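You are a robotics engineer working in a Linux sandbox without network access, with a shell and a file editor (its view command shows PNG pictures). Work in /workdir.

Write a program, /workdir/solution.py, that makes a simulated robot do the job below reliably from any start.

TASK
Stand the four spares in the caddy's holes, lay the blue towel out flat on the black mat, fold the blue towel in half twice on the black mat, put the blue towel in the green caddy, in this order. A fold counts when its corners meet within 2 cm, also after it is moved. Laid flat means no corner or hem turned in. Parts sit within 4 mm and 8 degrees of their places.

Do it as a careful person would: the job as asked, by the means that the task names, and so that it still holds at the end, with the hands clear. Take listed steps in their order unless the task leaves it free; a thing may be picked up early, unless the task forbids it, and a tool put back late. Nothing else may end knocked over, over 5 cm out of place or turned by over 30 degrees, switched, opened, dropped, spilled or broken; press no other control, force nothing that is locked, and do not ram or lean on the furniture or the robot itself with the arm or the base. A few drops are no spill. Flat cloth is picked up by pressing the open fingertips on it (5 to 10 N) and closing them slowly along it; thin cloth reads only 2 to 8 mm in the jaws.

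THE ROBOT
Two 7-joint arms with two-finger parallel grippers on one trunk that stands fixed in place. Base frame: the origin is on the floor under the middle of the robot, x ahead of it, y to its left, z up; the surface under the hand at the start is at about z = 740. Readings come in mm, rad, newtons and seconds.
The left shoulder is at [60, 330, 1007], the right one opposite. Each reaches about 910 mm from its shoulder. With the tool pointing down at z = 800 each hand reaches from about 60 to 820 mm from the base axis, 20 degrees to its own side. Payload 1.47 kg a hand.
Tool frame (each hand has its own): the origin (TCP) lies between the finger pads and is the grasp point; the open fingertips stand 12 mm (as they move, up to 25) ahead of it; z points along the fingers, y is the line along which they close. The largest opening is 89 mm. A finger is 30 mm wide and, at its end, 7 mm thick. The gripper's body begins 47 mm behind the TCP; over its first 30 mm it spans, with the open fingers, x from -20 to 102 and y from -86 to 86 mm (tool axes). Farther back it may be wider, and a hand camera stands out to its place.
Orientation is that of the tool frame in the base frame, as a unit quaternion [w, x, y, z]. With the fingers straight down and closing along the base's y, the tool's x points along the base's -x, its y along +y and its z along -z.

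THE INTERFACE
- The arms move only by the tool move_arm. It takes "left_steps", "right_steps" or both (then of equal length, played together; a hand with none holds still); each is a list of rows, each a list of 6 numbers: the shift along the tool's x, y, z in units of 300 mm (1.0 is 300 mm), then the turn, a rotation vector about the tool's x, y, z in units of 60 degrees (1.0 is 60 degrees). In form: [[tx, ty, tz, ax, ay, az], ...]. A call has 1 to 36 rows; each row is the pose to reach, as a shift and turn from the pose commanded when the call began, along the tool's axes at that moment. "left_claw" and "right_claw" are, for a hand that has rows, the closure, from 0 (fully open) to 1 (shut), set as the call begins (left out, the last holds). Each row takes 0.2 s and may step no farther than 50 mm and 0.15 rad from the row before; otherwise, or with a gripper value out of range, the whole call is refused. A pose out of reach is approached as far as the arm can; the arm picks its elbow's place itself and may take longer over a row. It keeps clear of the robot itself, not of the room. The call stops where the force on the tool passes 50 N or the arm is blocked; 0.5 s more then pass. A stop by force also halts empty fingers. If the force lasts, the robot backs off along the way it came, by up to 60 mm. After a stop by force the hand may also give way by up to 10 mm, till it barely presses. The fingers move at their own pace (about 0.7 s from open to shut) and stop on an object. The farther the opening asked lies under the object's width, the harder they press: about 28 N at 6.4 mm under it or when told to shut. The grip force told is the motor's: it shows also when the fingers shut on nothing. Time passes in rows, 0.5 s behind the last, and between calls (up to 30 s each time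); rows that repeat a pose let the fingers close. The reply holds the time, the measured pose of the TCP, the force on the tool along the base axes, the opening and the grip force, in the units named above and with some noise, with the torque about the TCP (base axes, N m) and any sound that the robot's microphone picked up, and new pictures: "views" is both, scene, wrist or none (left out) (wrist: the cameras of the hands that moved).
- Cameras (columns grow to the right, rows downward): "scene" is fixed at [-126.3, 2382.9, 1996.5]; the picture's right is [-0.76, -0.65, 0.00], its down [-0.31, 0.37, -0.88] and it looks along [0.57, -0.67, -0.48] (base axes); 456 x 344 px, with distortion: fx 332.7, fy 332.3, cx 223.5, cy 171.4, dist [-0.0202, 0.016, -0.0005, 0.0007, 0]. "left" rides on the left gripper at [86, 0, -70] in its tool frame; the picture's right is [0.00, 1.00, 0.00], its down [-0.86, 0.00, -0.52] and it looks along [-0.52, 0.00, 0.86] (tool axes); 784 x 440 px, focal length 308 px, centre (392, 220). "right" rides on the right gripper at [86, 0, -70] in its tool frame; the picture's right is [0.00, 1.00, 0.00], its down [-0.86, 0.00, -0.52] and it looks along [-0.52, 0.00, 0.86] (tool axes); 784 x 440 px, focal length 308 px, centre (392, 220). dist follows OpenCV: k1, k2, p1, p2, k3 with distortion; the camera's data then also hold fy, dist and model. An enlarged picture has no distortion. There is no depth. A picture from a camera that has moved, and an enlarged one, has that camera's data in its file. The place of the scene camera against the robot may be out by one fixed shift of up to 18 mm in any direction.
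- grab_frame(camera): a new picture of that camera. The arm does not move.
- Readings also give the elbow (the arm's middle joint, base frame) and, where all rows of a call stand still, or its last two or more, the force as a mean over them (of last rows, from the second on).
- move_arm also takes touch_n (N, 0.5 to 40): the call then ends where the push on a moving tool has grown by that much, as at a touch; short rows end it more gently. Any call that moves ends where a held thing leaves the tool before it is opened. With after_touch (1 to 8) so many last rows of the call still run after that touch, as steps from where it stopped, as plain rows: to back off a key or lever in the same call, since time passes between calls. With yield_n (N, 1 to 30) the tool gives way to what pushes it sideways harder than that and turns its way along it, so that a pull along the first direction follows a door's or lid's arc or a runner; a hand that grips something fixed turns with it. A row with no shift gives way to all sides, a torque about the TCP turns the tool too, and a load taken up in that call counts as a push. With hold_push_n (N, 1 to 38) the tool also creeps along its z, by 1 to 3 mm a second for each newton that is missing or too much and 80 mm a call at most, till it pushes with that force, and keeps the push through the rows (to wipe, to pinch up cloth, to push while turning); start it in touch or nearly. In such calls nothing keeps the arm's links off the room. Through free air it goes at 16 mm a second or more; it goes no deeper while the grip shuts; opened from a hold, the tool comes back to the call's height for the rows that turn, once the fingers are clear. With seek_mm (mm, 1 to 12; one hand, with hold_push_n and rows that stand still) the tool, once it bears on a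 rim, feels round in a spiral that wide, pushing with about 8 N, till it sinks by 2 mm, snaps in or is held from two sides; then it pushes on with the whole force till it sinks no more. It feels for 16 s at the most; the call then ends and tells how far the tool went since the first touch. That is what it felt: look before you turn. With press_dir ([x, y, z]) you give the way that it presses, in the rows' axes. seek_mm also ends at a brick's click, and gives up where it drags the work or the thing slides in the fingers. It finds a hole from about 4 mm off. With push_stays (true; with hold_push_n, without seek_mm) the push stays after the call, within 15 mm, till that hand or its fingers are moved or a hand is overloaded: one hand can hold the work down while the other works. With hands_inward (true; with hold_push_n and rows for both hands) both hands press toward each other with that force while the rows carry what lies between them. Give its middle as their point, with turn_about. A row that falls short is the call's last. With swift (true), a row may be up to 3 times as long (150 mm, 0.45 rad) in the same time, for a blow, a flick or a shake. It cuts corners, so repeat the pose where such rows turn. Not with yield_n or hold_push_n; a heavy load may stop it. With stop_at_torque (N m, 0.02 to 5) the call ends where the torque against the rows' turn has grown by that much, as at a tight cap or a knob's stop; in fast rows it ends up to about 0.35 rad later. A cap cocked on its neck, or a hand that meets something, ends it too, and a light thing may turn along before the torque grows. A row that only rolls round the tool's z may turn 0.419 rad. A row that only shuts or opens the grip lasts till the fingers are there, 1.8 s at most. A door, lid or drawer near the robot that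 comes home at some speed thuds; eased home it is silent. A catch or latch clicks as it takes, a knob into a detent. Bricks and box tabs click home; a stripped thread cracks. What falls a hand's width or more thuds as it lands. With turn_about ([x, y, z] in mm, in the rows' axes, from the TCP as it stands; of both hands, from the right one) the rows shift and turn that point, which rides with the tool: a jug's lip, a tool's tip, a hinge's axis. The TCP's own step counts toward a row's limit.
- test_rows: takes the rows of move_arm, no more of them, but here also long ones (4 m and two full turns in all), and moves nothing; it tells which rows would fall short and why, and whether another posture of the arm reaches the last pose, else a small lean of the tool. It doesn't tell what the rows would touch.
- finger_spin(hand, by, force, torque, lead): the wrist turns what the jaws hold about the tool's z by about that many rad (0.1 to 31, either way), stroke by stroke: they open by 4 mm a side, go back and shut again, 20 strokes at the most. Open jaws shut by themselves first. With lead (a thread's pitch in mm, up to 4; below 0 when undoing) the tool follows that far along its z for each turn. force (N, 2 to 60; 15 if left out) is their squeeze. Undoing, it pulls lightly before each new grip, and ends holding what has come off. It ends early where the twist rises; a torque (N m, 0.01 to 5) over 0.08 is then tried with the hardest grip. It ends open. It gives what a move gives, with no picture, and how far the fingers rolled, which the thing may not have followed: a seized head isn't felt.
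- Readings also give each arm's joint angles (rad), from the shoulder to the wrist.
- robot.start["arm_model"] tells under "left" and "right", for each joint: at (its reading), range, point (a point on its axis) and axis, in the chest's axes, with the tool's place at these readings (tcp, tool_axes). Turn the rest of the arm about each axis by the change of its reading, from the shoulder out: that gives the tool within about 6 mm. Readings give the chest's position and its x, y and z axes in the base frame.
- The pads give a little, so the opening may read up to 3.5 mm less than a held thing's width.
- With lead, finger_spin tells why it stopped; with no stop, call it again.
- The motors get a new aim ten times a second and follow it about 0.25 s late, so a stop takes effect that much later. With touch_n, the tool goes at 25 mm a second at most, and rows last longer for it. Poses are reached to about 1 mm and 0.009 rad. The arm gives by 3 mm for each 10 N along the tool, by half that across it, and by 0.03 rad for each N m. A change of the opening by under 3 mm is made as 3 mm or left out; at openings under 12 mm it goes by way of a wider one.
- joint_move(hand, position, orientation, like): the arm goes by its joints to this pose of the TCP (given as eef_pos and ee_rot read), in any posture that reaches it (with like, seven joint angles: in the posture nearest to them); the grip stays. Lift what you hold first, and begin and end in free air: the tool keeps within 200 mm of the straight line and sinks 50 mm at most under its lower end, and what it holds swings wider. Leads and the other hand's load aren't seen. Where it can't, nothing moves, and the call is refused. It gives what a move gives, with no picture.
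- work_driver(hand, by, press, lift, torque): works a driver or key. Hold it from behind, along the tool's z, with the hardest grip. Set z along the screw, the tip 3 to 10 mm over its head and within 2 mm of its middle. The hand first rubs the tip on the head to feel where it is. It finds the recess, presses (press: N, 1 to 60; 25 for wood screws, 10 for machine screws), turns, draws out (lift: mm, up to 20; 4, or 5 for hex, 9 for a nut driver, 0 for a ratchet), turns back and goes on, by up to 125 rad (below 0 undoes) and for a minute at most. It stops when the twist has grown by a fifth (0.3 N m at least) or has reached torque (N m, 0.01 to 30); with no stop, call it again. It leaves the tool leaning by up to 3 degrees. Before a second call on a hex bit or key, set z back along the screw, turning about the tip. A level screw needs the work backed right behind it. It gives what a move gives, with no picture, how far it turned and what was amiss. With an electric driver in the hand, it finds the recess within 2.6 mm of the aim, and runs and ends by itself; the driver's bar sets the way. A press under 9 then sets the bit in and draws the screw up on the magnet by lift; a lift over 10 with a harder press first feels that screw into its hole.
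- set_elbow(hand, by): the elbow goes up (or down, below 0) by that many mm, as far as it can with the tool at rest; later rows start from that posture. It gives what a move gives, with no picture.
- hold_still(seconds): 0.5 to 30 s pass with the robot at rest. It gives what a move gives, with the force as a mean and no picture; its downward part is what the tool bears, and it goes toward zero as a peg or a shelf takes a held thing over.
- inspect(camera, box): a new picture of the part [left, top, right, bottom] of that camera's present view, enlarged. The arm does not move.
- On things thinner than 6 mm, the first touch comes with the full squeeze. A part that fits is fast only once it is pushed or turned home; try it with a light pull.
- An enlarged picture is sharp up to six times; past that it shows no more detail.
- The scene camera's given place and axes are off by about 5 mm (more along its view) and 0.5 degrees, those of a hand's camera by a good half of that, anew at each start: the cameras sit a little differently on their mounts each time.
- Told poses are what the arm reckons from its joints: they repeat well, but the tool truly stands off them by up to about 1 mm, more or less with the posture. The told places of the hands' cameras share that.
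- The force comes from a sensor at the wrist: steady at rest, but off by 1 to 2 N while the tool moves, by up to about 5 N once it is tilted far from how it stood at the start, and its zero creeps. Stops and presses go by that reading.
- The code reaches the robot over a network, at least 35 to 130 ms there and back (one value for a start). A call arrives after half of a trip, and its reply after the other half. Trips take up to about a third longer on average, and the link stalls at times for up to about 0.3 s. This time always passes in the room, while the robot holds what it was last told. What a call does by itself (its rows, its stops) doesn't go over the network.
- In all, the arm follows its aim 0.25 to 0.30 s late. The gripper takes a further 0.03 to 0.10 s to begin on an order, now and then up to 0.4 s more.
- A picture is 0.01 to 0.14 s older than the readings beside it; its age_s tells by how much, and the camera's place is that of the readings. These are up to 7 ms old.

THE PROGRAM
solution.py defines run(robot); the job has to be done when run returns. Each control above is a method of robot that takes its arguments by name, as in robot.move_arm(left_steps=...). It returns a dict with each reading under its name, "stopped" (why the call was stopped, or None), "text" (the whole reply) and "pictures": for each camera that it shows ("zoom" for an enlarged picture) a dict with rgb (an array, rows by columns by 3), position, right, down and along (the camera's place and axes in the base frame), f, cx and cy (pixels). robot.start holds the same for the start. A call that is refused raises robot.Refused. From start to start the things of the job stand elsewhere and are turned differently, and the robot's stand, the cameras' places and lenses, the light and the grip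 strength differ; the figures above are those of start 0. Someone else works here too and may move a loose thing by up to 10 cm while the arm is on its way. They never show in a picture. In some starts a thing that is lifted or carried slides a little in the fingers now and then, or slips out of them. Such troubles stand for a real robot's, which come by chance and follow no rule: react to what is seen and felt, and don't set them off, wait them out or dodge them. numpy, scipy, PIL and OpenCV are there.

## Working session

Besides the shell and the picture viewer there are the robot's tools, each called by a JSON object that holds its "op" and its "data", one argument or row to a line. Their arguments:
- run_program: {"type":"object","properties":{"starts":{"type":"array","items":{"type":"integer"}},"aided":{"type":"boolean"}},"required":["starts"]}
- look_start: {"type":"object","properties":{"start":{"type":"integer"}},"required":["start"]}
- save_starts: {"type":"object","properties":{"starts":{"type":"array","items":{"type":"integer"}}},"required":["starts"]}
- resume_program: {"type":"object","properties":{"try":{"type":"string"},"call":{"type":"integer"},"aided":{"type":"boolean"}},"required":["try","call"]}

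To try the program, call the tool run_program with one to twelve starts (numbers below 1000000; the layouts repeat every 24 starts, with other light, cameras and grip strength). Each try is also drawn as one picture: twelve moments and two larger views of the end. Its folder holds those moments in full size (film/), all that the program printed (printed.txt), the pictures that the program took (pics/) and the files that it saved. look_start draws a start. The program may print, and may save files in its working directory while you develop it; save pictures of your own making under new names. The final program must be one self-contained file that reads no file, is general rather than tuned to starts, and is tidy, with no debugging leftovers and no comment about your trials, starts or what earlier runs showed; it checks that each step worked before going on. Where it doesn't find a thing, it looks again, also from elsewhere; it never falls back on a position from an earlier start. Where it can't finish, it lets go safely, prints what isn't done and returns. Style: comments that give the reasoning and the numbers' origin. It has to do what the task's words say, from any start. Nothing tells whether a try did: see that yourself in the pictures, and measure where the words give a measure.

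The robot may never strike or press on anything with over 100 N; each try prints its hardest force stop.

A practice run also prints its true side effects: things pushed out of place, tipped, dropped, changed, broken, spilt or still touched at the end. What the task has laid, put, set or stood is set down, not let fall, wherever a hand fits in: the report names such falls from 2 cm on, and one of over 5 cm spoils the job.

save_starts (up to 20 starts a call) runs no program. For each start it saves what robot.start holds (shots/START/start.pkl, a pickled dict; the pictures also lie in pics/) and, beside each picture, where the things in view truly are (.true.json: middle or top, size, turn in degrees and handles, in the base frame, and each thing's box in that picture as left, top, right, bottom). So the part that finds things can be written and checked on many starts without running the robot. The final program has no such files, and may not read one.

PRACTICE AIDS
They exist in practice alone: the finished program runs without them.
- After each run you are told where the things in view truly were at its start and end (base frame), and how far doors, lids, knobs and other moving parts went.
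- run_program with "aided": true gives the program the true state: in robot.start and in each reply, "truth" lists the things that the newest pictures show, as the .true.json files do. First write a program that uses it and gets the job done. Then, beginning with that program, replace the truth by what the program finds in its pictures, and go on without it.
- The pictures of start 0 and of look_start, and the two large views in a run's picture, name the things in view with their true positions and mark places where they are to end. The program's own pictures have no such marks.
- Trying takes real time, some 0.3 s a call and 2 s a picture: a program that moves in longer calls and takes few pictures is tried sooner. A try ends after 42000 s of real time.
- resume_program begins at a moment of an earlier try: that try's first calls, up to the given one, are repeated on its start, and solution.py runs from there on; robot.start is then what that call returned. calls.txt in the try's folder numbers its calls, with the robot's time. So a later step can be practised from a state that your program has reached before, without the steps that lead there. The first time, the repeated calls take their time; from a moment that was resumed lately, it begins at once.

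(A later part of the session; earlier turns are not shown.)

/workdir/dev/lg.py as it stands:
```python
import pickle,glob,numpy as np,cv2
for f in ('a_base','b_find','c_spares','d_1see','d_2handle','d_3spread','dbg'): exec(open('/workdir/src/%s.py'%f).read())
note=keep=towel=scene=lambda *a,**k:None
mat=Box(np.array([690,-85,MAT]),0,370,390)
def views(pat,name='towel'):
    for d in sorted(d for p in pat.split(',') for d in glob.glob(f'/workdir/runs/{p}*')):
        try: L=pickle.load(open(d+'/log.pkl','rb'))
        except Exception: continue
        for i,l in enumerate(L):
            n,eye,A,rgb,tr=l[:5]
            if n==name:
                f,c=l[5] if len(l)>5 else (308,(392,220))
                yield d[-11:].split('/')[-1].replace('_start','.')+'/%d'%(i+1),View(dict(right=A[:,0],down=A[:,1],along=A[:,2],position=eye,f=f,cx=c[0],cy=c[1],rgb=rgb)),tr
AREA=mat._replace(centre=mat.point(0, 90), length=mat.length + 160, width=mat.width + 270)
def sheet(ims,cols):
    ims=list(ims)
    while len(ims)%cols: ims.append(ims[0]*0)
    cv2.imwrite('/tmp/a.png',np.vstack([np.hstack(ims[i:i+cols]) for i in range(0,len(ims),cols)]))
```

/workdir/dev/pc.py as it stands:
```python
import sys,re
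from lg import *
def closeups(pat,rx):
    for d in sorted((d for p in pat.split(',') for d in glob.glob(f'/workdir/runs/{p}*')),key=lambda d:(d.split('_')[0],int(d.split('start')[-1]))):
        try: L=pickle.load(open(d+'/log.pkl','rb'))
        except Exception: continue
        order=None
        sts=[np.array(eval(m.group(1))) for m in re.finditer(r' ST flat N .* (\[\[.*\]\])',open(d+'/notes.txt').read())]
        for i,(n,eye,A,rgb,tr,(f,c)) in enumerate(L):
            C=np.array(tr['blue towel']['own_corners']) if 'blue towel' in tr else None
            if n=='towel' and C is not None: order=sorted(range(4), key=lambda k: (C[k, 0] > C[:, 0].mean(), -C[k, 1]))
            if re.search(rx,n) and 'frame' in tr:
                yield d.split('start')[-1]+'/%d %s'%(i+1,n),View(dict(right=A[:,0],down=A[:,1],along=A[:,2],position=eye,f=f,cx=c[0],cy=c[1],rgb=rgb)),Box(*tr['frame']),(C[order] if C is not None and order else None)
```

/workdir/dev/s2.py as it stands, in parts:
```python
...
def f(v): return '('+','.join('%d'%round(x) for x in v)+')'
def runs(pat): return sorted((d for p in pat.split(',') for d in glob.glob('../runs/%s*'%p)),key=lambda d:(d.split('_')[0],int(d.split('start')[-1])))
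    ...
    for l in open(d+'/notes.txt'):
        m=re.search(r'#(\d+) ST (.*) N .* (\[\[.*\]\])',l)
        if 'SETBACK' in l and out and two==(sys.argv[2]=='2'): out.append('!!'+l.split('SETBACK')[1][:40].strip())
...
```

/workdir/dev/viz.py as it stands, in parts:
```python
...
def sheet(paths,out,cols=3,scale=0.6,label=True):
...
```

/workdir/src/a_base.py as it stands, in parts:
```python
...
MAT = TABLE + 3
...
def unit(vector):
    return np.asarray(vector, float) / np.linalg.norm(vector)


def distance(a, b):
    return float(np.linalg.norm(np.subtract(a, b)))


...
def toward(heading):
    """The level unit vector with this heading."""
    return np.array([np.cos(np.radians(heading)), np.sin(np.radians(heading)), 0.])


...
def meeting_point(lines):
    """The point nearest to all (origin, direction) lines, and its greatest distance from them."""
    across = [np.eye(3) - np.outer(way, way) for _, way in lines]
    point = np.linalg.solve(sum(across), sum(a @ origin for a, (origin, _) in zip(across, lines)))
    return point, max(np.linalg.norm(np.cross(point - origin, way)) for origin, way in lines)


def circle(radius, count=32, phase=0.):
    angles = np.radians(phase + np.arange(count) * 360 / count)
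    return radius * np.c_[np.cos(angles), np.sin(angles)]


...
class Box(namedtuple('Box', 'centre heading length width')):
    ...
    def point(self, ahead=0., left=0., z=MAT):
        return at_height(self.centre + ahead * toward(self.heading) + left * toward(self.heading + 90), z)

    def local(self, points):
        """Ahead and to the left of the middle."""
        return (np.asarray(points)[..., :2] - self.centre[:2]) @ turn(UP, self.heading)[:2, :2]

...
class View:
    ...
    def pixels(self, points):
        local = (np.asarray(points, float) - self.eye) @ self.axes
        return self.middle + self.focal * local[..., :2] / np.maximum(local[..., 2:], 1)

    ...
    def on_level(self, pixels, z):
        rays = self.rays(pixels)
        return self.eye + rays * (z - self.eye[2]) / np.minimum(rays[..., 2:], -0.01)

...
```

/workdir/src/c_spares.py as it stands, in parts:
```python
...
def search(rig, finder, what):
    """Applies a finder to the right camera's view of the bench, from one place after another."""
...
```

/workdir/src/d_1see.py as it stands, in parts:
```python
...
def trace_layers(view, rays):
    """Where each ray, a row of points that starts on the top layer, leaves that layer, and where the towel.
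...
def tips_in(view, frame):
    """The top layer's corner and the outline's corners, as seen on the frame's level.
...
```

```bash
cd /workdir/dev; python3 s2.py 108 1 | cut -c1-520; grep -h "ends\|held" ../runs/108*/notes.txt | cut -c1-200
```

```text
72 #317 B(2,8,2) F(8,-29,9) | N(3,-26,10) B2(-24,2,-18) h(-18,5) | >(-8,22) | F(0,-4,13) | >(5,5) | F(0,-5,10)e(0,2,4) | N(-4,-9,9) B2(-20,6,-18) h(3,6)
74 #299 B(14,4,2) F(-7,-27,4) | N(-1,-26,-6) B2(-22,8,0) h(-18,10) | >(-1,27) | F(-7,-18,5) | >(9,18) | F(-4,1,8)e(1,1,5) | N(-1,-2,0) B2(-20,10,-6) h(8,10)
76 #353 B(14,10,2) F(-8,-31,6) | N(-5,-29,-1) B2(-18,12,-8) h(-15,13) | >(-1,27) | F(-9,-16,5) | >(10,16) | F(-5,-3,2)e(6,6,18) | N(-5,-4,8) B2(-16,14,-12) h(10,14) | !!the side at the edge could not be gripp
77 #323 B(20,4,2) F(-12,-22,2) | N(-4,-27,-5) B2(-16,8,-4) h(-16,10) | >(-1,25) | F(-13,-10,3)e(2,2,5) | >(12,9) | F(-5,-2,2) | N(-3,-1,2) B2(-14,10,-6) h(10,11)
78 #261 B(-2,8,10) F(8,-25,-5) | N(6,-23,13) B2(-28,4,-18) h(-17,9) | >(-10,25) | F(-1,0,4) | N(-6,-3,11) B2(-22,4,-24) h(7,9)
80 #252 B(24,12,4) F(-19,-25,1)e(18,3,-2) | N(-13,-58,-11) B2(-12,34,0) h(-20,35) | >(-1,35) | F(-18,2,1)e(18,-1,-2) | N(-12,-27,-13) B2(-12,34,-2) h(13,36) | >(0,12) | F(-18,12,1)e(18,-11,-2) | N(-13,-18,-12) B2(-10,36,-4) h(25,36) | >(0,10) | F(-17,18,-3)e(9,-8,2) | >(8,-10) | F(-13,12,1)e(10,-7,-2) | !!the halves would not match
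81 #233 B(-8,28,4) F(21,-63,-2)e(-32,64,2) | N(8,-22,24) B2(-26,4,-30) h(-17,10) | >(-1,12) | F(22,-60,-2) | !!the layers lie too far askew
82 #427 B(10,10,8) F(-7,-31,7)e(7,-6,0) | IRON | F(-2,-28,5)e(3,-4,-2) | N(-3,-28,12) B2(-18,8,-4) h(-18,11) | >(-2,28) | F(-4,-12,7)e(3,-3,-1) | >(1,18) | F(-5,5,6)e(4,-1,2) | N(-8,-4,17) B2(-16,8,-10) h(7,11)
83 #447 B(10,14,2) F(-31,-53,17)e(1,25,0) | IRON | F(-25,-45,21)e(3,20,-7) | N(5,-14,4) B2(-22,2,-8) h(-15,6) | >(-1,20) | F(-24,-33,20)e(2,17,-12) | >(25,16) | F(1,-19,13)e(6,13,-4) | >(-7,6) | F(-4,-16,13)e(4,13,-3) | N(31,36,7) B2(-24,4,-6) h(27,33)
368 #209 STOP stopped in row 1 (right hand): the held thing left the tool; the commanded pose is now the measured one [ 513.1 -155.6  778.5] [725.9  74.4 776.6]
368 #209 SETBACK a move was stopped (stopped in row 1 (right hand): the held thing left the tool; the commanded pose is now the measured one)
627 #351 ends {'left': array([683.7,  -4.8, 742. ]), 'right': array([ 687.7, -147.7,  742. ])} {'left': array([469.7,  -9.5, 742. ]), 'right': array([ 473.7, -152.5,  742. ])} Box(centre=array([585.9,
646 #359 held [2.3, 3.2] ([(array([446.2,  -1.7, 753.6]), [0.9, 0.9, 0.1, 2.4, 0.6, -1.3, 1.8]), (array([ 449.9, -157.4,  754.2]), [0.7, 0.9, -0.0, 2.7, 0.3, -1.5, 1.9])], []) [270.1, -171.9, 1147.0]
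573 #333 ends {'left': array([691.7,  -7. , 742. ]), 'right': array([ 691.5, -150. ,  742. ])} {'left': array([477.7,  -4.8, 742. ]), 'right': array([ 477.5, -147.8,  742. ])} Box(centre=array([586.6,
590 #341 held [2.7, 2.7] ([(array([455.8,   3.4, 755.3]), [0.9, 0.9, 0.0, 2.4, 0.5, -1.3, 1.8]), (array([ 454.8, -152.7,  756.1]), [0.7, 0.9, -0.1, 2.7, 0.4, -1.5, 1.9])], []) [263.9, -166.1, 1149.2]
36 #22 STOP stopped in row 8 (right hand): the held thing left the tool; the commanded pose is now the measured one [ 696.9 -370.5  910.1] [ 450.   329.4 1119.4]
36 #22 SETBACK a move was stopped (stopped in row 8 (right hand): the held thing left the tool; the commanded pose is now the measured one)
701 #387 ends {'left': array([692.2,  -1.8, 742. ]), 'right': array([ 689.4, -144.8,  742. ])} {'left': array([478.2,  -1.7, 742. ]), 'right': array([ 475.4, -144.7,  742. ])} Box(centre=array([584.2,
718 #395 held [2.8, 8.8] ([(array([456.2,   6.1, 755.1]), [0.9, 0.9, 0.1, 2.4, 0.5, -1.3, 1.8]), (array([ 451.8, -149.8,  752.8]), [0.6, 0.9, 0.0, 2.7, 0.3, -1.5, 1.8])], []) [273.8, -175.1, 1145.0]
730 #402 held [2.8, 7.2] ([(array([456.1,   6.1, 755. ]), [0.9, 0.9, 0.1, 2.4, 0.5, -1.3, 1.8]), (array([ 452. , -150.4,  753.4]), [0.6, 0.9, 0.0, 2.7, 0.4, -1.5, 1.8])], []) [271.9, -175.0, 1146.9]
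742 #409 held [2.8, 8.0] ([(array([456. ,   6.1, 755. ]), [0.9, 0.9, 0.1, 2.4, 0.5, -1.3, 1.8]), (array([ 451.4, -149.6,  754. ]), [0.6, 0.9, -0.0, 2.7, 0.4, -1.5, 1.9])], []) [268.8, -172.0, 1147.0]
657 #357 ends {'left': array([696.6, -11.6, 742. ]), 'right': array([ 691.2, -154.5,  742. ])} {'left': array([480.5,  -3.5, 742. ]), 'right': array([ 477.2, -146.5,  742. ])} Box(centre=array([587.9,
674 #365 held [3.1, 2.7] ([(array([456.8,   4.5, 754.6]), [0.9, 0.9, 0.1, 2.4, 0.5, -1.3, 1.8]), (array([ 454.3, -151.5,  755.7]), [0.6, 0.9, 0.0, 2.7, 0.4, -1.5, 1.9])], []) [271.8, -177.1, 1148.0]
509 #285 ends {'left': array([677.3,  -4.7, 742. ]), 'right': array([ 679.2, -147.7,  742. ])} {'left': array([463.3,  -6. , 742. ]), 'right': array([ 465.2, -149. ,  742. ])} Box(centre=array([582.8,
526 #293 held [2.3, 2.9] ([(array([440.6,   2.3, 753. ]), [0.8, 0.9, 0.2, 2.4, 0.6, -1.3, 1.7]), (array([ 440.9, -154.2,  753.7]), [0.6, 0.9, 0.1, 2.7, 0.4, -1.5, 1.8])], []) [278.1, -181.0, 1144.0]
57 #40 STOP stopped in row 3 (right hand): the held thing left the tool; the commanded pose is now the measured one [575.1 -45.3 898.6] [ 450.   329.8 1119.6]
57 #40 SETBACK a move was stopped (stopped in row 3 (right hand): the held thing left the tool; the commanded pose is now the measured one)
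263 #158 STOP stopped in row 1 (left hand): the held thing left the tool; the commanded pose is now the measured one [ 703.  -211.3  778. ] [560.1 -85.8 778.5]
263 #158 SETBACK a move was stopped (stopped in row 1 (left hand): the held thing left the tool; the commanded pose is now the measured one)
869 #471 ends {'left': array([689.3,  -0.5, 742. ]), 'right': array([ 693.4, -143.5,  742. ])} {'left': array([475.3,  -4.8, 742. ]), 'right': array([ 479.4, -147.8,  742. ])} Box(centre=array([585.5,
886 #479 held [2.9, 2.4] ([(array([453.4,   2.4, 756.2]), [0.9, 0.9, 0.1, 2.4, 0.5, -1.3, 1.8]), (array([ 455.9, -152.3,  755. ]), [0.6, 0.9, 0.0, 2.7, 0.3, -1.5, 1.8])], []) [275.1, -180.0, 1147.9]
30 #21 STOP stopped in row 3 (right hand): the held thing left the tool; the commanded pose is now the measured one [ 710.1 -226.   908.9] [ 449.  330. 1119.]
30 #21 SETBACK a move was stopped (stopped in row 3 (right hand): the held thing left the tool; the commanded pose is now the measured one)
51 #36 STOP stopped in row 3 (right hand): the held thing left the tool; the commanded pose is now the measured one [ 710.4 -226.1  909.2] [ 449.1  330.  1119. ]
51 #36 SETBACK a move was stopped (stopped in row 3 (right hand): the held thing left the tool; the commanded pose is now the measured one)
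877 #501 ends {'left': array([688.8,  -2.4, 742. ]), 'right': array([ 680.2, -145.1,  742. ])} {'left': array([474.8,  15.9, 742. ]), 'right': array([ 466.2, -127.1,  742. ])} Box(centre=array([591.2,
893 #509 held [1.5, 2.5] ([(array([452. ,  24.2, 753. ]), [0.8, 0.9, 0.1, 2.5, 0.5, -1.3, 1.8]), (array([ 441.4, -132.2,  752.8]), [0.8, 0.9, -0.1, 2.7, 0.4, -1.5, 1.9])], []) [247.9, -147.1, 1147.0]
```

```bash
cd /workdir/dev; cat > sl.py <<'E'
from s2 import *
for d in runs(sys.argv[1]):
    stage=None; prev=None
    for l in open(d+'/notes.txt'):
        m=re.search(r'#(\d+) ST (.*) N .* (\[\[.*\]\])',l)
        if not m: continue
        t,c=m.group(2),np.array(eval(m.group(3)))+.5
        if t.startswith('tips'):
            if t.split()[1]=='pile' and stage!='pile': print(d[8:].replace('_start','.'),'LAND',*[f(c[k]-c[3]) for k in (2,0,1)],'T1 moved',f(c[2]-prev[2]) if prev is not None else '','B1',f(c[3]-prev[3]) if prev is not None else '', 'x',c[3][0])
            stage=t.split()[1]; prev=c
        if t.startswith('pressed'): sh=np.array(t[9:-1].split(),float)
        if t=='slid' and stage in('pile',): print('    ',stage,f(sh),'B1,T1,T2,B2',*[f((c[k]-prev[k])[:2]) for k in (3,2,0,1)])
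E
python3 sl.py 09,10
```

```text
100.64 LAND (1,-1,2) (-10,-8,10) (-6,-9,13) T1 moved (2,-2,0) B1 (0,0,0) x 698.5
100.66 LAND (-14,18,4) (-17,21,12) (-141,-37,29) T1 moved (-3,-3,-1) B1 (-1,2,-1) x 734.5
100.67 LAND (-1,-1,7) (-7,-6,10) (-11,-6,15) T1 moved (0,-1,1) B1 (0,0,0) x 703.5
     pile (10,2) B1,T1,T2,B2 (0,0) (1,0) (6,1) (7,0)
100.68 LAND (-4,1,3) (6,-12,9) (-9,-7,10) T1 moved (-2,3,-7) B1 (-2,2,1) x 703.5
     pile (10,4) B1,T1,T2,B2 (0,0) (5,1) (7,4) (8,4)
     pile (7,-5) B1,T1,T2,B2 (0,0) (5,-3) (6,-6) (6,-5)
     pile (-5,6) B1,T1,T2,B2 (0,0) (0,0) (-1,1) (-6,5)
100.69 LAND (-4,3,0) (4,-4,-2) (-6,1,6) T1 moved (-3,2,-5) B1 (-2,0,2) x 703.5
     pile (7,-5) B1,T1,T2,B2 (0,0) (0,0) (3,-1) (4,-2)
100.71 LAND (-1,-2,2) (-4,-5,6) (-5,-5,8) T1 moved (1,1,-4) B1 (0,1,0) x 712.5
108.72 LAND (-1,-5,9) (10,-11,10) (5,-3,15) T1 moved (-2,0,-1) B1 (-1,0,0) x 704.5
108.74 LAND (24,2,2) (30,-2,1) (18,1,5) T1 moved (28,2,-6) B1 (0,1,0) x 714.5
     pile (-22,-4) B1,T1,T2,B2 (0,0) (-10,2) (-15,3) (-13,1)
     pile (-7,-9) B1,T1,T2,B2 (0,0) (0,0) (-1,0) (1,-1)
     pile (-8,-8) B1,T1,T2,B2 (0,0) (0,0) (0,0) (-1,0)
108.77 LAND (-3,-2,2) (9,-4,5) (2,-3,8) T1 moved (1,0,0) B1 (-1,0,0) x 719.5
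108.78 LAND (-1,-1,3) (22,-12,1) (25,-13,4) T1 moved (1,0,-7) B1 (1,1,-6) x 698.5
     pile (-23,7) B1,T1,T2,B2 (0,1) (-9,3) (-15,6) (-15,7)
108.82 LAND (-2,3,1) (8,-4,-2) (2,0,13) T1 moved (4,-1,-7) B1 (1,1,-2) x 711.5
     pile (-3,-8) B1,T1,T2,B2 (0,0) (0,0) (1,0) (-1,-1)
     pile (-3,-7) B1,T1,T2,B2 (0,0) (1,0) (0,-1) (-1,0)
108.83 LAND (0,-19,21) (-41,5,4) (1,-31,11) T1 moved (3,-3,8) B1 (-1,0,0) x 709.5
     pile (-4,33) B1,T1,T2,B2 (0,1) (-4,21) (-5,19) (-7,33)
```

```bash
cd /workdir/dev; for s in 72 74 77 78 82; do echo $s; grep -A6 " ends " ../runs/108_start$s/notes.txt | grep -e TOWEL -e box | cut -c1-190; done; cat zs.py
```

```text
72
646 #359 TOWEL  [[453, 3, 749], [704, 12, 744], [703, 7, 753], [451, -5, 752]] 757
652 #360 TOWEL landed [[685, 9, 775], [704, 11, 744], [703, 7, 753], [686, 1, 775]] 775
661 #366 TOWEL  [[709, 9, 759], [704, 12, 744], [703, 7, 753], [714, 1, 754]] 769
661 #366 box Box(centre=array([650.5, -78.5, 743. ]), heading=0.5034714341163635, length=132.69898986816406, width=182.66807556152344)
74
590 #341 TOWEL  [[458, 6, 755], [709, 7, 752], [713, 6, 744], [460, 7, 753]] 755
596 #342 TOWEL landed [[694, 3, 776], [710, 7, 754], [714, 7, 744], [693, 5, 775]] 777
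606 #348 TOWEL  [[744, 5, 745], [738, 9, 746], [714, 7, 744], [732, 8, 749]] 762
606 #348 box Box(centre=array([664.4, -70.2, 743. ]), heading=-3.5519027709960938, length=142.39210510253906, width=185.6786346435547)
77
674 #365 TOWEL  [[720, 3, 744], [465, 8, 749], [461, 8, 753], [713, 2, 746]] 755
680 #366 TOWEL landed [[719, 3, 744], [701, 0, 773], [703, 0, 775], [717, 0, 746]] 777
690 #372 TOWEL  [[719, 3, 744], [721, 0, 752], [728, -1, 749], [716, 1, 746]] 764
690 #372 box Box(centre=array([659.6, -81.4, 743. ]), heading=-1.6780242919921875, length=131.48272705078125, width=184.600830078125)
78
526 #293 TOWEL  [[694, 10, 754], [448, -2, 749], [446, 0, 749], [695, 9, 753]] 756
532 #294 TOWEL landed [[697, 10, 747], [679, -1, 771], [678, 1, 774], [699, 10, 744]] 774
541 #300 TOWEL  [[697, 9, 748], [720, -2, 746], [723, -3, 749], [698, 10, 745]] 767
541 #300 box Box(centre=array([652.9, -80.4, 743. ]), heading=-3.0347824096679688, length=133.9012451171875, width=186.39022827148438)
82
886 #479 TOWEL  [[710, 11, 748], [459, 6, 752], [454, 4, 756], [703, 16, 754]] 764
891 #480 TOWEL landed [[710, 11, 748], [689, 11, 773], [690, 9, 777], [708, 14, 750]] 777
902 #486 TOWEL  [[711, 12, 746], [713, 12, 759], [719, 8, 744], [709, 15, 747]] 765
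902 #486 box Box(centre=array([659.3, -73.6, 743. ]), heading=2.199805974960327, length=132.35107421875, width=185.66195678710938)
import sys,re
from lg import *
# zs.py RUNS regex cols size [slice] [gain]: kept pictures, raw, contrast-stretched, with true corners
ims=[];S=int(sys.argv[4])
for d in sorted((d for p in sys.argv[1].split(',') for d in glob.glob(f'/workdir/runs/{p}*')),key=lambda d:(d.split('_')[0],int(d.split('start')[-1]))):
    try: L=pickle.load(open(d+'/log.pkl','rb'))
    except Exception: continue
    ps=[(i,l) for i,l in enumerate(L) if re.search(sys.argv[2],l[0])]
    if len(sys.argv)>5: ps=eval('ps[%s]'%sys.argv[5])
    for i,(n,eye,A,rgb,tr,(f,c)) in ps:
        v=View(dict(right=A[:,0],down=A[:,1],along=A[:,2],position=eye,f=f,cx=c[0],cy=c[1],rgb=rgb)); k=S/max(rgb.shape[:2])
        im=np.zeros((S*9//16,S,3),np.uint8); r=cv2.resize(rgb[...,::-1],None,fx=k,fy=k,interpolation=cv2.INTER_AREA); im[:r.shape[0],:r.shape[1]]=r[:len(im),:S]
        if 'blue towel' in tr:
          for j,q in enumerate(tr['blue towel']['own_corners']): cv2.circle(im,tuple(map(int,np.clip(k*v.pixels(q),-99,9999))),2,(0,0,255),1)
        cv2.putText(im,'%s/%d %s %s'%(d.split('start')[-1],i+1,n,rgb.shape[1]),(5,14),0,0.45,(0,255,255)); ims.append(im)
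print(len(ims)); sheet(ims,int(sys.argv[3]))
```

```bash
cd /workdir/dev; cat p4.py; python3 p4.py 108_start80,108_start76,108_start83 '^far' | cut -c1-200
```

```text
from pc import *
from multiprocessing import Pool
import lg
exec(open(sys.argv[3]).read(),lg.__dict__); tips_in=lg.tips_in # if len(sys.argv)>3 and sys.argv[3]!='-' else None
D=list(closeups(sys.argv[1],sys.argv[2]))
def one(i):
    n,v,fr,C=D[i]; cv2.setNumThreads(1)
    k=2 if 'far' in n else 1
    c,rim=tips_in(v,fr); T=v.on_level(v.pixels(C),fr.centre[2]); t=T[k]
    o=np.ascontiguousarray((v.rgb[...,::-1]*0.7+DBG['lines'][...,None]*120).clip(0,255).astype(np.uint8))
    for p in v.pixels(rim) if rim else []: cv2.circle(o,tuple(map(int,p)),8,(0,255,0),1)
    cv2.circle(o,tuple(map(int,v.pixels(c))),6,(0,255,255),1); cv2.circle(o,tuple(map(int,np.clip(v.pixels(t),-99,9999))),3,(0,0,255),-1)
    cv2.putText(o,n,(90,140),0,0.7,(0,255,255))
    return n,distance(c,t),cv2.resize(o[:,72:712],None,fx=.75,fy=.75,interpolation=cv2.INTER_AREA)
R=list(map(one,[i for i,d in enumerate(D) if d[3] is not None and np.linalg.norm(d[3][2 if 'far' in d[0] else 1]-d[2].centre)<70]))
print(len(R),[sum(e>t for _,e,_ in R) for t in (3,5,10)],[(n,int(e)) for n,e,_ in R if e>5])
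ims=[o for n,e,o in R if e>5]
if ims: sheet(ims[:20],4)Traceback (most recent call last):
  File "/workdir/dev/p4.py", line 4, in <module>
    exec(open(sys.argv[3]).read(),lg.__dict__); tips_in=lg.tips_in # if len(sys.argv)>3 and sys.argv[3]!='-' else None
              ~~~~~~~~^^^
IndexError: list index out of range
```

View /tmp/a.png

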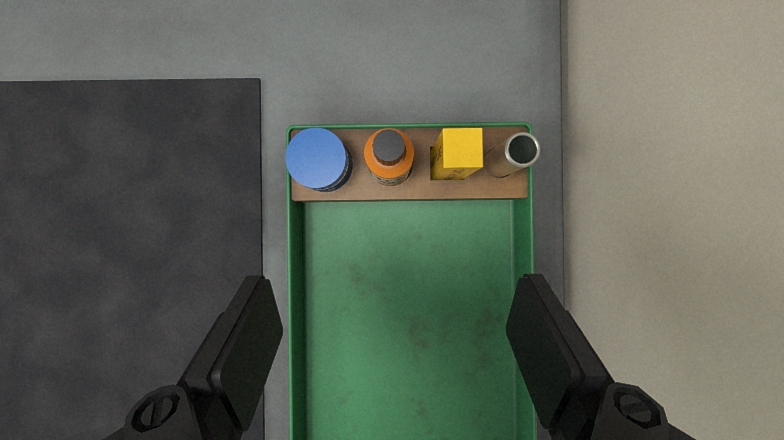

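```bash
cd /workdir/dev; : > nil.py; python3 p4.py 108 '^(far|pile|caddy)' nil.py | cut -c1-900
```

```text
110 [32, 24, 20] [('76/26 far 24', 6), ('80/15 far 24', 18), ('80/19 far 24', 18), ('80/23 far 24', 21), ('80/27 far 24', 12), ('80/29 far 24', 12), ('81/13 far 85', 70), ('81/14 far 24', 13), ('82/22 far 85', 10), ('82/23 far 24', 10), ('82/24 far 85', 5), ('82/28 far 85', 6), ('83/26 far 85', 28), ('83/27 far 24', 27), ('83/28 far 85', 29), ('83/29 far 24', 25), ('83/32 far 85', 27), ('83/33 far 24', 22), ('83/34 far 85', 18), ('83/35 far 24', 15), ('83/36 far 85', 16), ('83/37 far 24', 15), ('83/50 caddy 85', 23), ('83/51 caddy 24', 7)]
```

View /tmp/a.png

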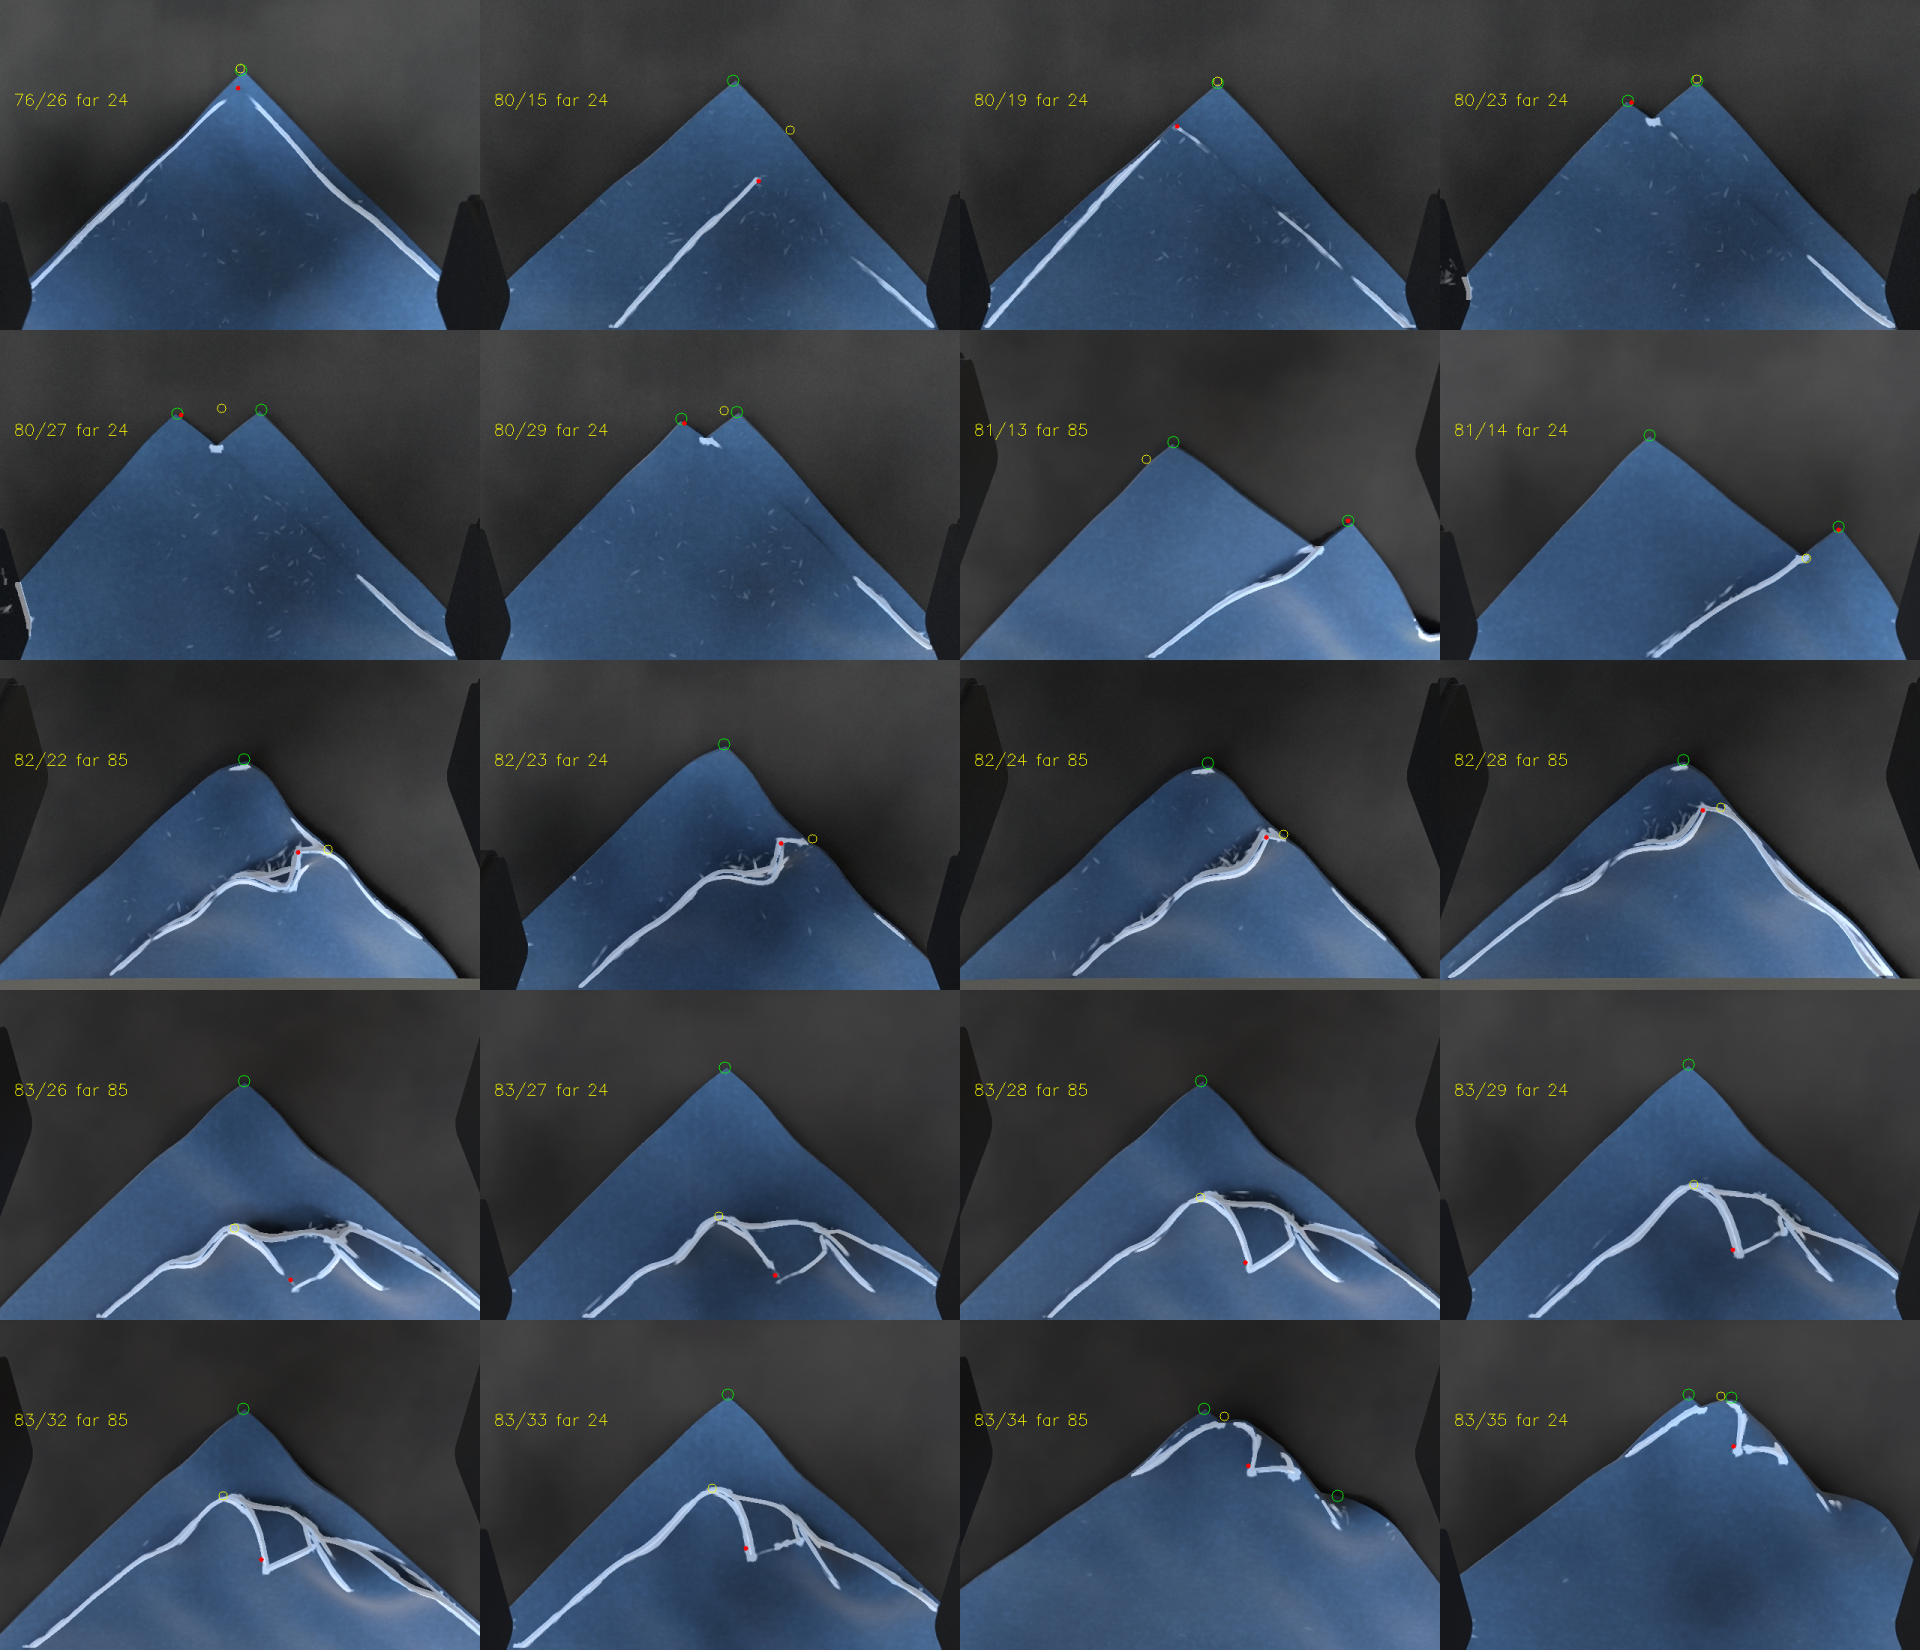

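```bash
cd /workdir/dev; cat pc.py; cat > p5.py <<'E'
from pc import *
D=list(closeups(sys.argv[1],'^(far|pile|caddy)'))
out=[]
for a,b in zip(D,D[1:]):
    if not (a[0].endswith('85') and b[0].endswith('24')) or a[3] is None: continue
    k=2 if 'far' in a[0] else 1; fr=a[2]; t=a[3][k]
    tips=[tips_in(x[1],fr)[0] for x in (a,b)]
    e=[distance(q,x[1].on_level(x[1].pixels(t),fr.centre[2])) for q,x in zip(tips,(a,b))]
    p,miss=meeting_point([(x[1].eye,unit(q-x[1].eye)) for q,x in zip(tips,(a,b))])
    ok=miss<2 and MAT-4<p[2]<MAT+32
    out.append(ok)
    if not ok or distance(p,t)>6: print(a[0],'agree' if ok else 'DISAGREE','e %.0f %.0f'%tuple(e),'3d',(p-t).round(),'outer',int(fr.local(tips[1]).sum()>fr.local(tips[0]).sum()),'z',t[2]-743,flush=True)
print(len(out),sum(out))
E
python3 p5.py 098,100,108
```

```text
import sys,re
from lg import *
def closeups(pat,rx):
    for d in sorted((d for p in pat.split(',') for d in glob.glob(f'/workdir/runs/{p}*')),key=lambda d:(d.split('_')[0],int(d.split('start')[-1]))):
        try: L=pickle.load(open(d+'/log.pkl','rb'))
        except Exception: continue
        order=None
        sts=[np.array(eval(m.group(1))) for m in re.finditer(r' ST flat N .* (\[\[.*\]\])',open(d+'/notes.txt').read())]
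        for i,(n,eye,A,rgb,tr,(f,c)) in enumerate(L):
            C=np.array(tr['blue towel']['own_corners']) if 'blue towel' in tr else None
            if n=='towel' and C is not None: order=sorted(range(4), key=lambda k: (C[k, 0] > C[:, 0].mean(), -C[k, 1]))
            if re.search(rx,n) and 'frame' in tr:
                yield d.split('start')[-1]+'/%d %s'%(i+1,n),View(dict(right=A[:,0],down=A[:,1],along=A[:,2],position=eye,f=f,cx=c[0],cy=c[1],rgb=rgb)),Box(*tr['frame']),(C[order] if C is not None and order else None)
60/24 far 85 DISAGREE e 16 7 3d [ 5.  8. 33.] outer 1 z 6.0
60/32 far 85 agree e 23 20 3d [-17.  14.   9.] outer 1 z 2.0
60/44 far 85 agree e 54 49 3d [-40.  15.  21.] outer 1 z 1.0
60/46 far 85 agree e 33 32 3d [-11.  32.   1.] outer 0 z 1.0
66/26 pile 85 agree e 170 164 3d [124.  61. -14.] outer 1 z 30.0
66/28 pile 85 agree e 177 168 3d [128.  62. -22.] outer 0 z 29.0
66/32 caddy 85 agree e 164 160 3d [-86. 115. -11.] outer 1 z 22.0
66/34 caddy 85 agree e 163 158 3d [-81. 115. -14.] outer 1 z 22.0
67/39 caddy 85 agree e 2 2 3d [-3.  1.  6.] outer 1 z 15.0
74/39 caddy 85 agree e 2 1 3d [-1.  2.  6.] outer 1 z 8.0
76/25 far 85 agree e 1 6 3d [ 6.  6. 18.] outer 1 z 3.0
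80/14 far 85 DISAGREE e 2 19 3d [21. 16. 37.] outer 1 z 5.0
80/18 far 85 DISAGREE e 1 19 3d [19.  8. 33.] outer 1 z 5.0
80/22 far 85 DISAGREE e 0 21 3d [18.  2. 31.] outer 1 z 5.0
80/26 far 85 DISAGREE e 1 12 3d [ 8. -2.  9.] outer 1 z 2.0
80/28 far 85 DISAGREE e 2 13 3d [ 9. -1. 11.] outer 1 z 6.0
81/13 far 85 DISAGREE e 71 14 3d [ 10.  80. 110.] outer 0 z 1.0
82/22 far 85 agree e 10 10 3d [ 8. -5.  1.] outer 1 z 14.0
83/26 far 85 agree e 28 27 3d [ 1. 25.  0.] outer 1 z 18.0
83/28 far 85 agree e 29 25 3d [ 3. 20. -7.] outer 1 z 22.0
83/32 far 85 agree e 27 22 3d [  2.  17. -11.] outer 1 z 21.0
83/34 far 85 agree e 19 16 3d [ 6. 14. -4.] outer 1 z 14.0
83/36 far 85 agree e 17 15 3d [ 4. 14. -2.] outer 1 z 14.0
83/50 caddy 85 DISAGREE e 24 7 3d [-9. 14. 31.] outer 0 z 15.0
112 104
```

```bash
cd /workdir/dev; cat > p6.py <<'E'
from pc import *
D=list(closeups(sys.argv[1],'^(far|pile|caddy) 85'))
def blunt(frame,pts,tip):
    loc=frame.local(pts[np.linalg.norm(pts-tip,axis=1)<40]); return (loc.max(0).sum()-loc.sum(1).max())/2**.5
out=[]
for n,view,frame,C in D:
    if C is None: continue
    k=2 if 'far' in n else 1
    fan = np.array([toward(frame.heading + angle) for angle in np.arange(-5, 95, 0.4)])
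    top, rim = trace_layers(view, frame.point(-62, -85, frame.centre[2]) + fan[:, None] * np.arange(10, 135, 0.5)[:, None])
    outward = toward(frame.heading + 45); o = top @ outward; middle = top[o > o.max() - 3].mean(0); tip=middle + (o.max() + 1 - middle @ outward) * outward
    T=view.on_level(view.pixels(C),frame.centre[2]); r=rim[(rim@outward).argmax()]
    out.append('%s b%.0f e%.0f z%d|b%.0f e%.0f'%(n[:-3],blunt(frame,top,tip),distance(tip,T[k]),C[k][2]-743,blunt(frame,rim,r),distance(r,T[3])))
print('; '.join(out))
E
python3 p6.py 098,100,108
```

```text
60/24 far b7 e26 z6|b2 e2; 60/26 far b5 e4 z4|b2 e2; 60/30 far b3 e3 z4|b2 e1; 60/32 far b9 e24 z2|b16 e33; 60/36 far b10 e1 z1|b10 e29; 60/38 far b9 e2 z3|b9 e23; 60/42 far b10 e1 z1|b10 e25; 60/44 far b9 e57 z1|b7 e26; 60/46 far b17 e33 z1|b17 e26; 64/18 far b3 e3 z5|b6 e1; 64/22 far b1 e2 z2|b5 e1; 64/24 far b2 e3 z5|b3 e1; 64/30 pile b8 e2 z16|b4 e1; 64/32 pile b4 e1 z12|b4 e3; 64/36 caddy b5 e0 z13|b3 e1; 64/38 caddy b5 e1 z11|b5 e8; 64/40 caddy b7 e1 z13|b9 e9; 65/14 far b0 e1 z6|b3 e1; 65/18 far b0 e1 z6|b3 e0; 65/20 far b0 e1 z3|b3 e0; 66/14 far b7 e2 z9|b2 e0; 66/18 far b1 e2 z1|b14 e1; 66/20 far b5 e2 z6|b14 e26; 66/26 pile b5 e170 z30|b12 e3; 66/28 pile b2 e177 z29|b13 e1; 66/32 caddy b3 e164 z22|b13 e1; 66/34 caddy b3 e163 z22|b11 e1; 67/15 far b5 e1 z7|b1 e2; 67/19 far b7 e0 z9|b1 e1; 67/21 far b5 e1 z7|b1 e1; 67/27 pile b7 e3 z16|b1 e1; 67/29 pile b4 e1 z11|b1 e2; 67/31 pile b4 e1 z11|b1 e1; 67/35 caddy b2 e1 z10|b6 e2; 67/37 caddy b6 e2 z11|b7 e1; 67/39 caddy b9 e3 z15|b7 e1; 67/41 caddy b9 e6 z26|b8 e7; 68/16 far b4 e2 z7|b3 e1; 68/20 far b6 e2 z12|b2 e1; 68/26 pile b5 e3 z12|b3 e2; 68/28 pile b4 e2 z9|b9 e16; 68/30 pile b4 e2 z9|b10 e5; 68/32 pile b3 e2 z9|b8 e6; 68/36 caddy b1 e0 z6|b9 e1; 68/38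 caddy b3 e2 z6|b5 e13; 68/40 caddy b7 e4 z15|b6 e14; 69/25 far b2 e1 z4|b6 e1; 69/29 far b4 e0 z11|b4 e0; 69/35 pile b5 e1 z12|b7 e7; 69/37 pile b4 e1 z11|b6 e9; 69/41 caddy b2 e0 z9|b9 e4; 69/43 caddy b4 e1 z10|b9 e11; 71/12 far b2 e1 z2|b3 e2; 71/16 far b3 e1 z8|b2 e2; 71/22 pile b2 e1 z10|b3 e2; 71/26 caddy b2 e1 z11|b4 e1; 71/28 caddy b4 e2 z12|b6 e2; 72/17 far b5 e2 z10|b5 e1; 72/21 far b5 e4 z14|b4 e0; 72/23 far b4 e3 z11|b3 e1; 72/29 pile b6 e1 z16|b5 e1; 72/31 pile b2 e1 z6|b6 e1; 72/35 caddy b2 e1 z6|b6 e1; 72/37 caddy b2 e1 z7|b6 e2; 74/17 far b3 e1 z5|b3 e1; 74/21 far b7 e3 z6|b3 e1; 74/23 far b5 e1 z9|b2 e1; 74/29 pile b3 e1 z6|b4 e29; 74/31 pile b3 e0 z7|b3 e13; 74/33 pile b3 e1 z7|b3 e12; 74/35 pile b4 e0 z8|b2 e13; 74/39 caddy b3 e2 z8|b1 e11; 76/19 far b3 e2 z7|b1 e1; 76/23 far b4 e2 z6|b1 e1; 76/25 far b2 e1 z3|b1 e1; 77/17 far b1 e2 z3|b2 e1; 77/21 far b2 e0 z4|b2 e1; 77/23 far b2 e1 z3|b2 e1; 77/29 pile b4 e1 z9|b7 e10; 77/33 caddy b3 e1 z10|b4 e1; 77/35 caddy b3 e0 z10|b3 e1; 78/14 far b2 e2 z5|b14 e5; 78/18 far b7 e1 z12|b9 e0; 78/24 pile b2 e2 z6|b10 e27; 78/26 pile b3 e2 z6|b8 e10; 78/30 caddy b5 e2 z12|b5 e3; 80/14 far b5 e1 z5|b2 e1; 80/18 far b3 e1 z5|b2 e0; 80/22 far b3 e1 z5|b8 e0; 80/26 far b2 e1 z2|b14 e0; 80/28 far b4 e1 z6|b9 e1; 81/13 far b3 e2 z1|b4 e1; 81/17 far b4 e1 z1|b4 e1; 82/22 far b12 e9 z14|b5 e2; 82/24 far b8 e5 z12|b6 e3; 82/28 far b9 e5 z14|b6 e2; 82/30 far b5 e5 z11|b5 e2; 82/36 pile b5 e5 z16|b6 e10; 82/38 pile b2 e2 z11|b4 e10; 82/40 pile b3 e3 z12|b4 e11; 82/42 pile b4 e1 z12|b5 e10; 82/46 caddy b3 e1 z13|b5 e2; 82/48 caddy b5 e2 z15|b6 e10; 83/26 far b16 e29 z18|b2 e2; 83/28 far b12 e30 z22|b2 e2; 83/32 far b10 e27 z21|b2 e2; 83/34 far b10 e19 z14|b8 e2; 83/36 far b11 e17 z14|b5 e2; 83/42 pile b8 e5 z12|b5 e1; 83/44 pile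 b5 e2 z9|b8 e2; 83/46 pile b4 e2 z9|b11 e10; 83/50 caddy b9 e10 z15|b22 e17
```

```bash
cd /workdir/runs; for d in 10[1-7]*; do echo $d $(grep -h -e '^ARGS' -e '^FLATTEN' $d/solution.py) $(grep -v real $d/printed.txt | cut -c1-200); done; cd ../dev; python3 zs.py 105,106,107 '^(down|[0-9]|shut|pulled|flat|after)' 5 380
```

```text
103_start71 489 10.5 [[12.0, 2.0, -2.0], [-12.0, -3.0, 2.0], [-14.0, -2.0, 4.0], [14.0, 4.0, -4.0]] 489 ['fold2 10/7', 'down 10/7', '(4, 0) 10/7', '(9, 10) 10/6', '(18, 20) 10/6', '(30, 26) 10/6', '(33, 10) 10/6', 'shut 10.5 13/9', 'pulled 28/27']
104_start68 654 0.0 [[-8.0, 1.0, 3.0], [-4.0, 4.0, -4.0], [2.0, 3.0, -2.0], [12.0, -9.0, 4.0]] 654 ['fold2 23/22', 'down 23/22', '(4, 0) 23/22', '(9, 10) 23/22', '(18, 20) 23/22', '(30, 26) 22/21', '(33, 10) 22/21', 'shut 0.0 22/21', 'pulled 22/22']
105_start71 FLATTEN=0; ARGS=(13,(12,14,16,18),6) 486 RESULT 4.1 [ 0. -1. -13. -12.] -51.0
106_start71 FLATTEN=1; ARGS=(24,(7,9,13,18,22),12) 494 RESULT 4.3 [ 0. 0. -12. -13.] -55.0
107_start68 FLATTEN=1; ARGS=(24,(7,9,13,18,22),12) 659 RESULT 3.3 [ 0. -3. -11. -14.] -61.0
19
```

View /tmp/a.png

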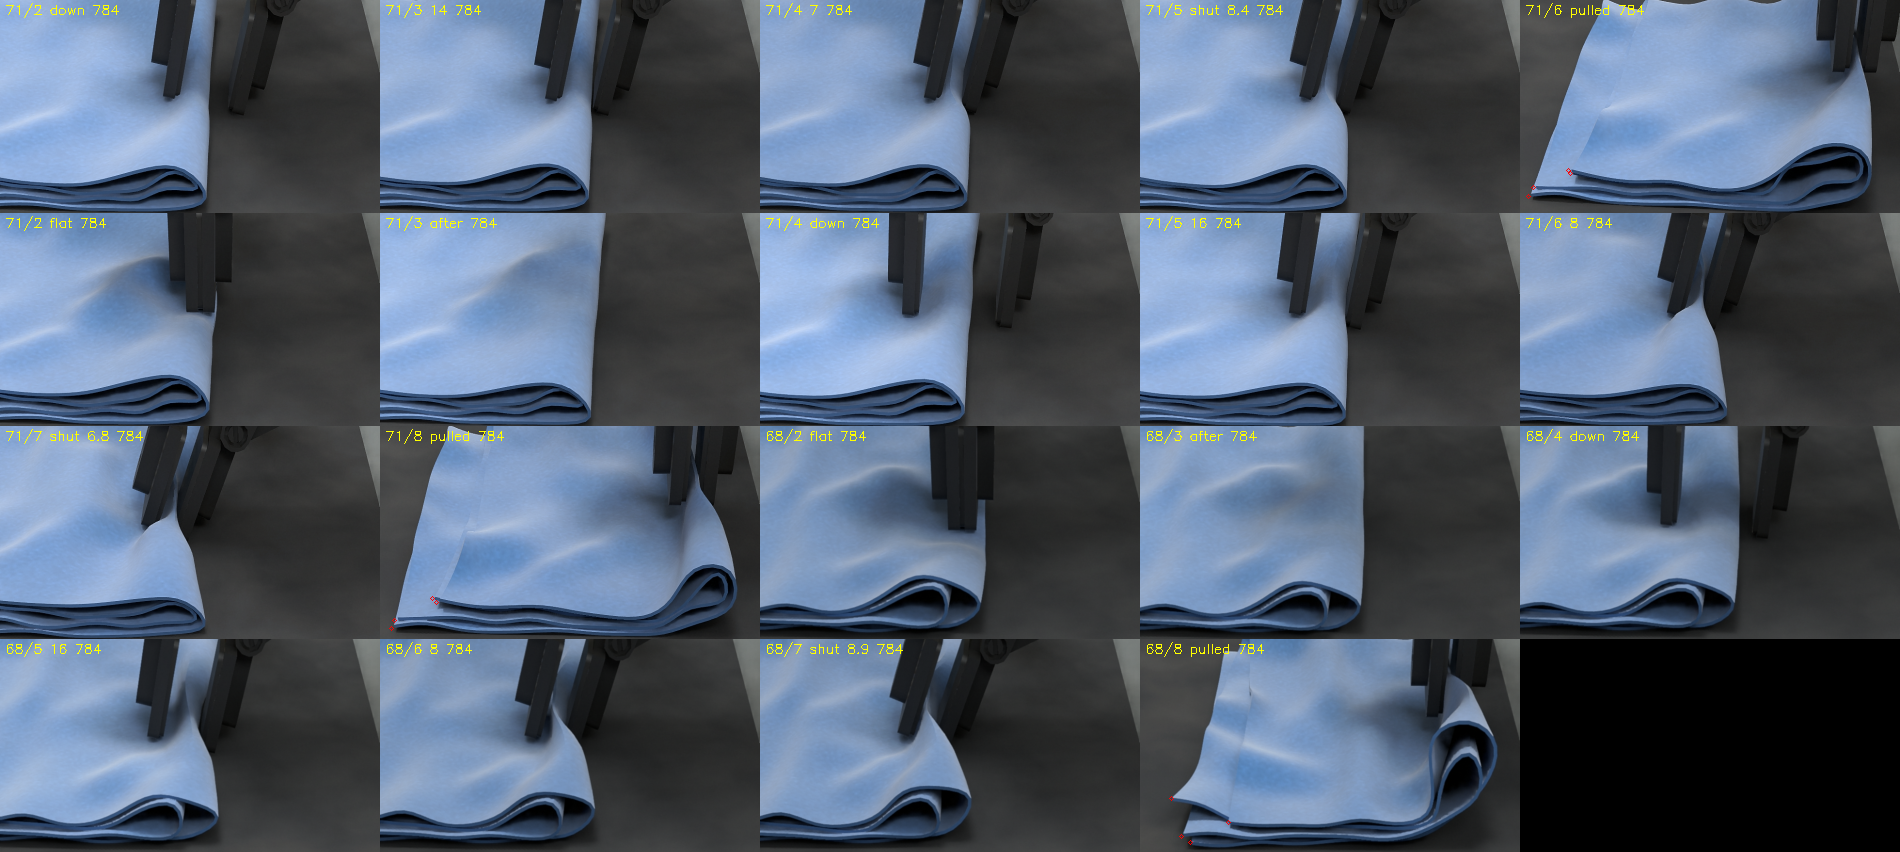

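```bash
cd /workdir/dev; cat > p7.py <<'E'
from pc import *
D=[d for d in closeups(sys.argv[1],sys.argv[2]) if d[3] is not None and not d[0].startswith('66')]
ims=[]
for n,v,fr,C in D:
    c,rim=tips_in(v,fr)[:2]
    o=np.ascontiguousarray((v.rgb[...,::-1]*0.8+DBG['lines'][...,None]*70).clip(0,255).astype(np.uint8))
    for p in v.pixels(rim) if rim else []: cv2.circle(o,tuple(map(int,p)),8,(0,255,0),1)
    cv2.circle(o,tuple(map(int,v.pixels(c))),6,(0,255,255),1)
    for q,col in zip(C,((255,0,255),(0,255,255),(0,128,255),(0,0,255))): cv2.circle(o,tuple(map(int,np.clip(v.pixels(q),-99,9999))),3,col,-1)
    o=np.ascontiguousarray(o[20:300,202:582]); cv2.putText(o,'%s %d'%(n,max(distance(a,b) for a in C for b in C)),(5,15),0,0.5,(0,255,255)); ims.append(o)
print(len(ims)); sheet(eval('ims[%s]'%(sys.argv[3] if len(sys.argv)>3 else ':')),5)
E
python3 p7.py 100,108 '^caddy 85'
```

```text
23
```

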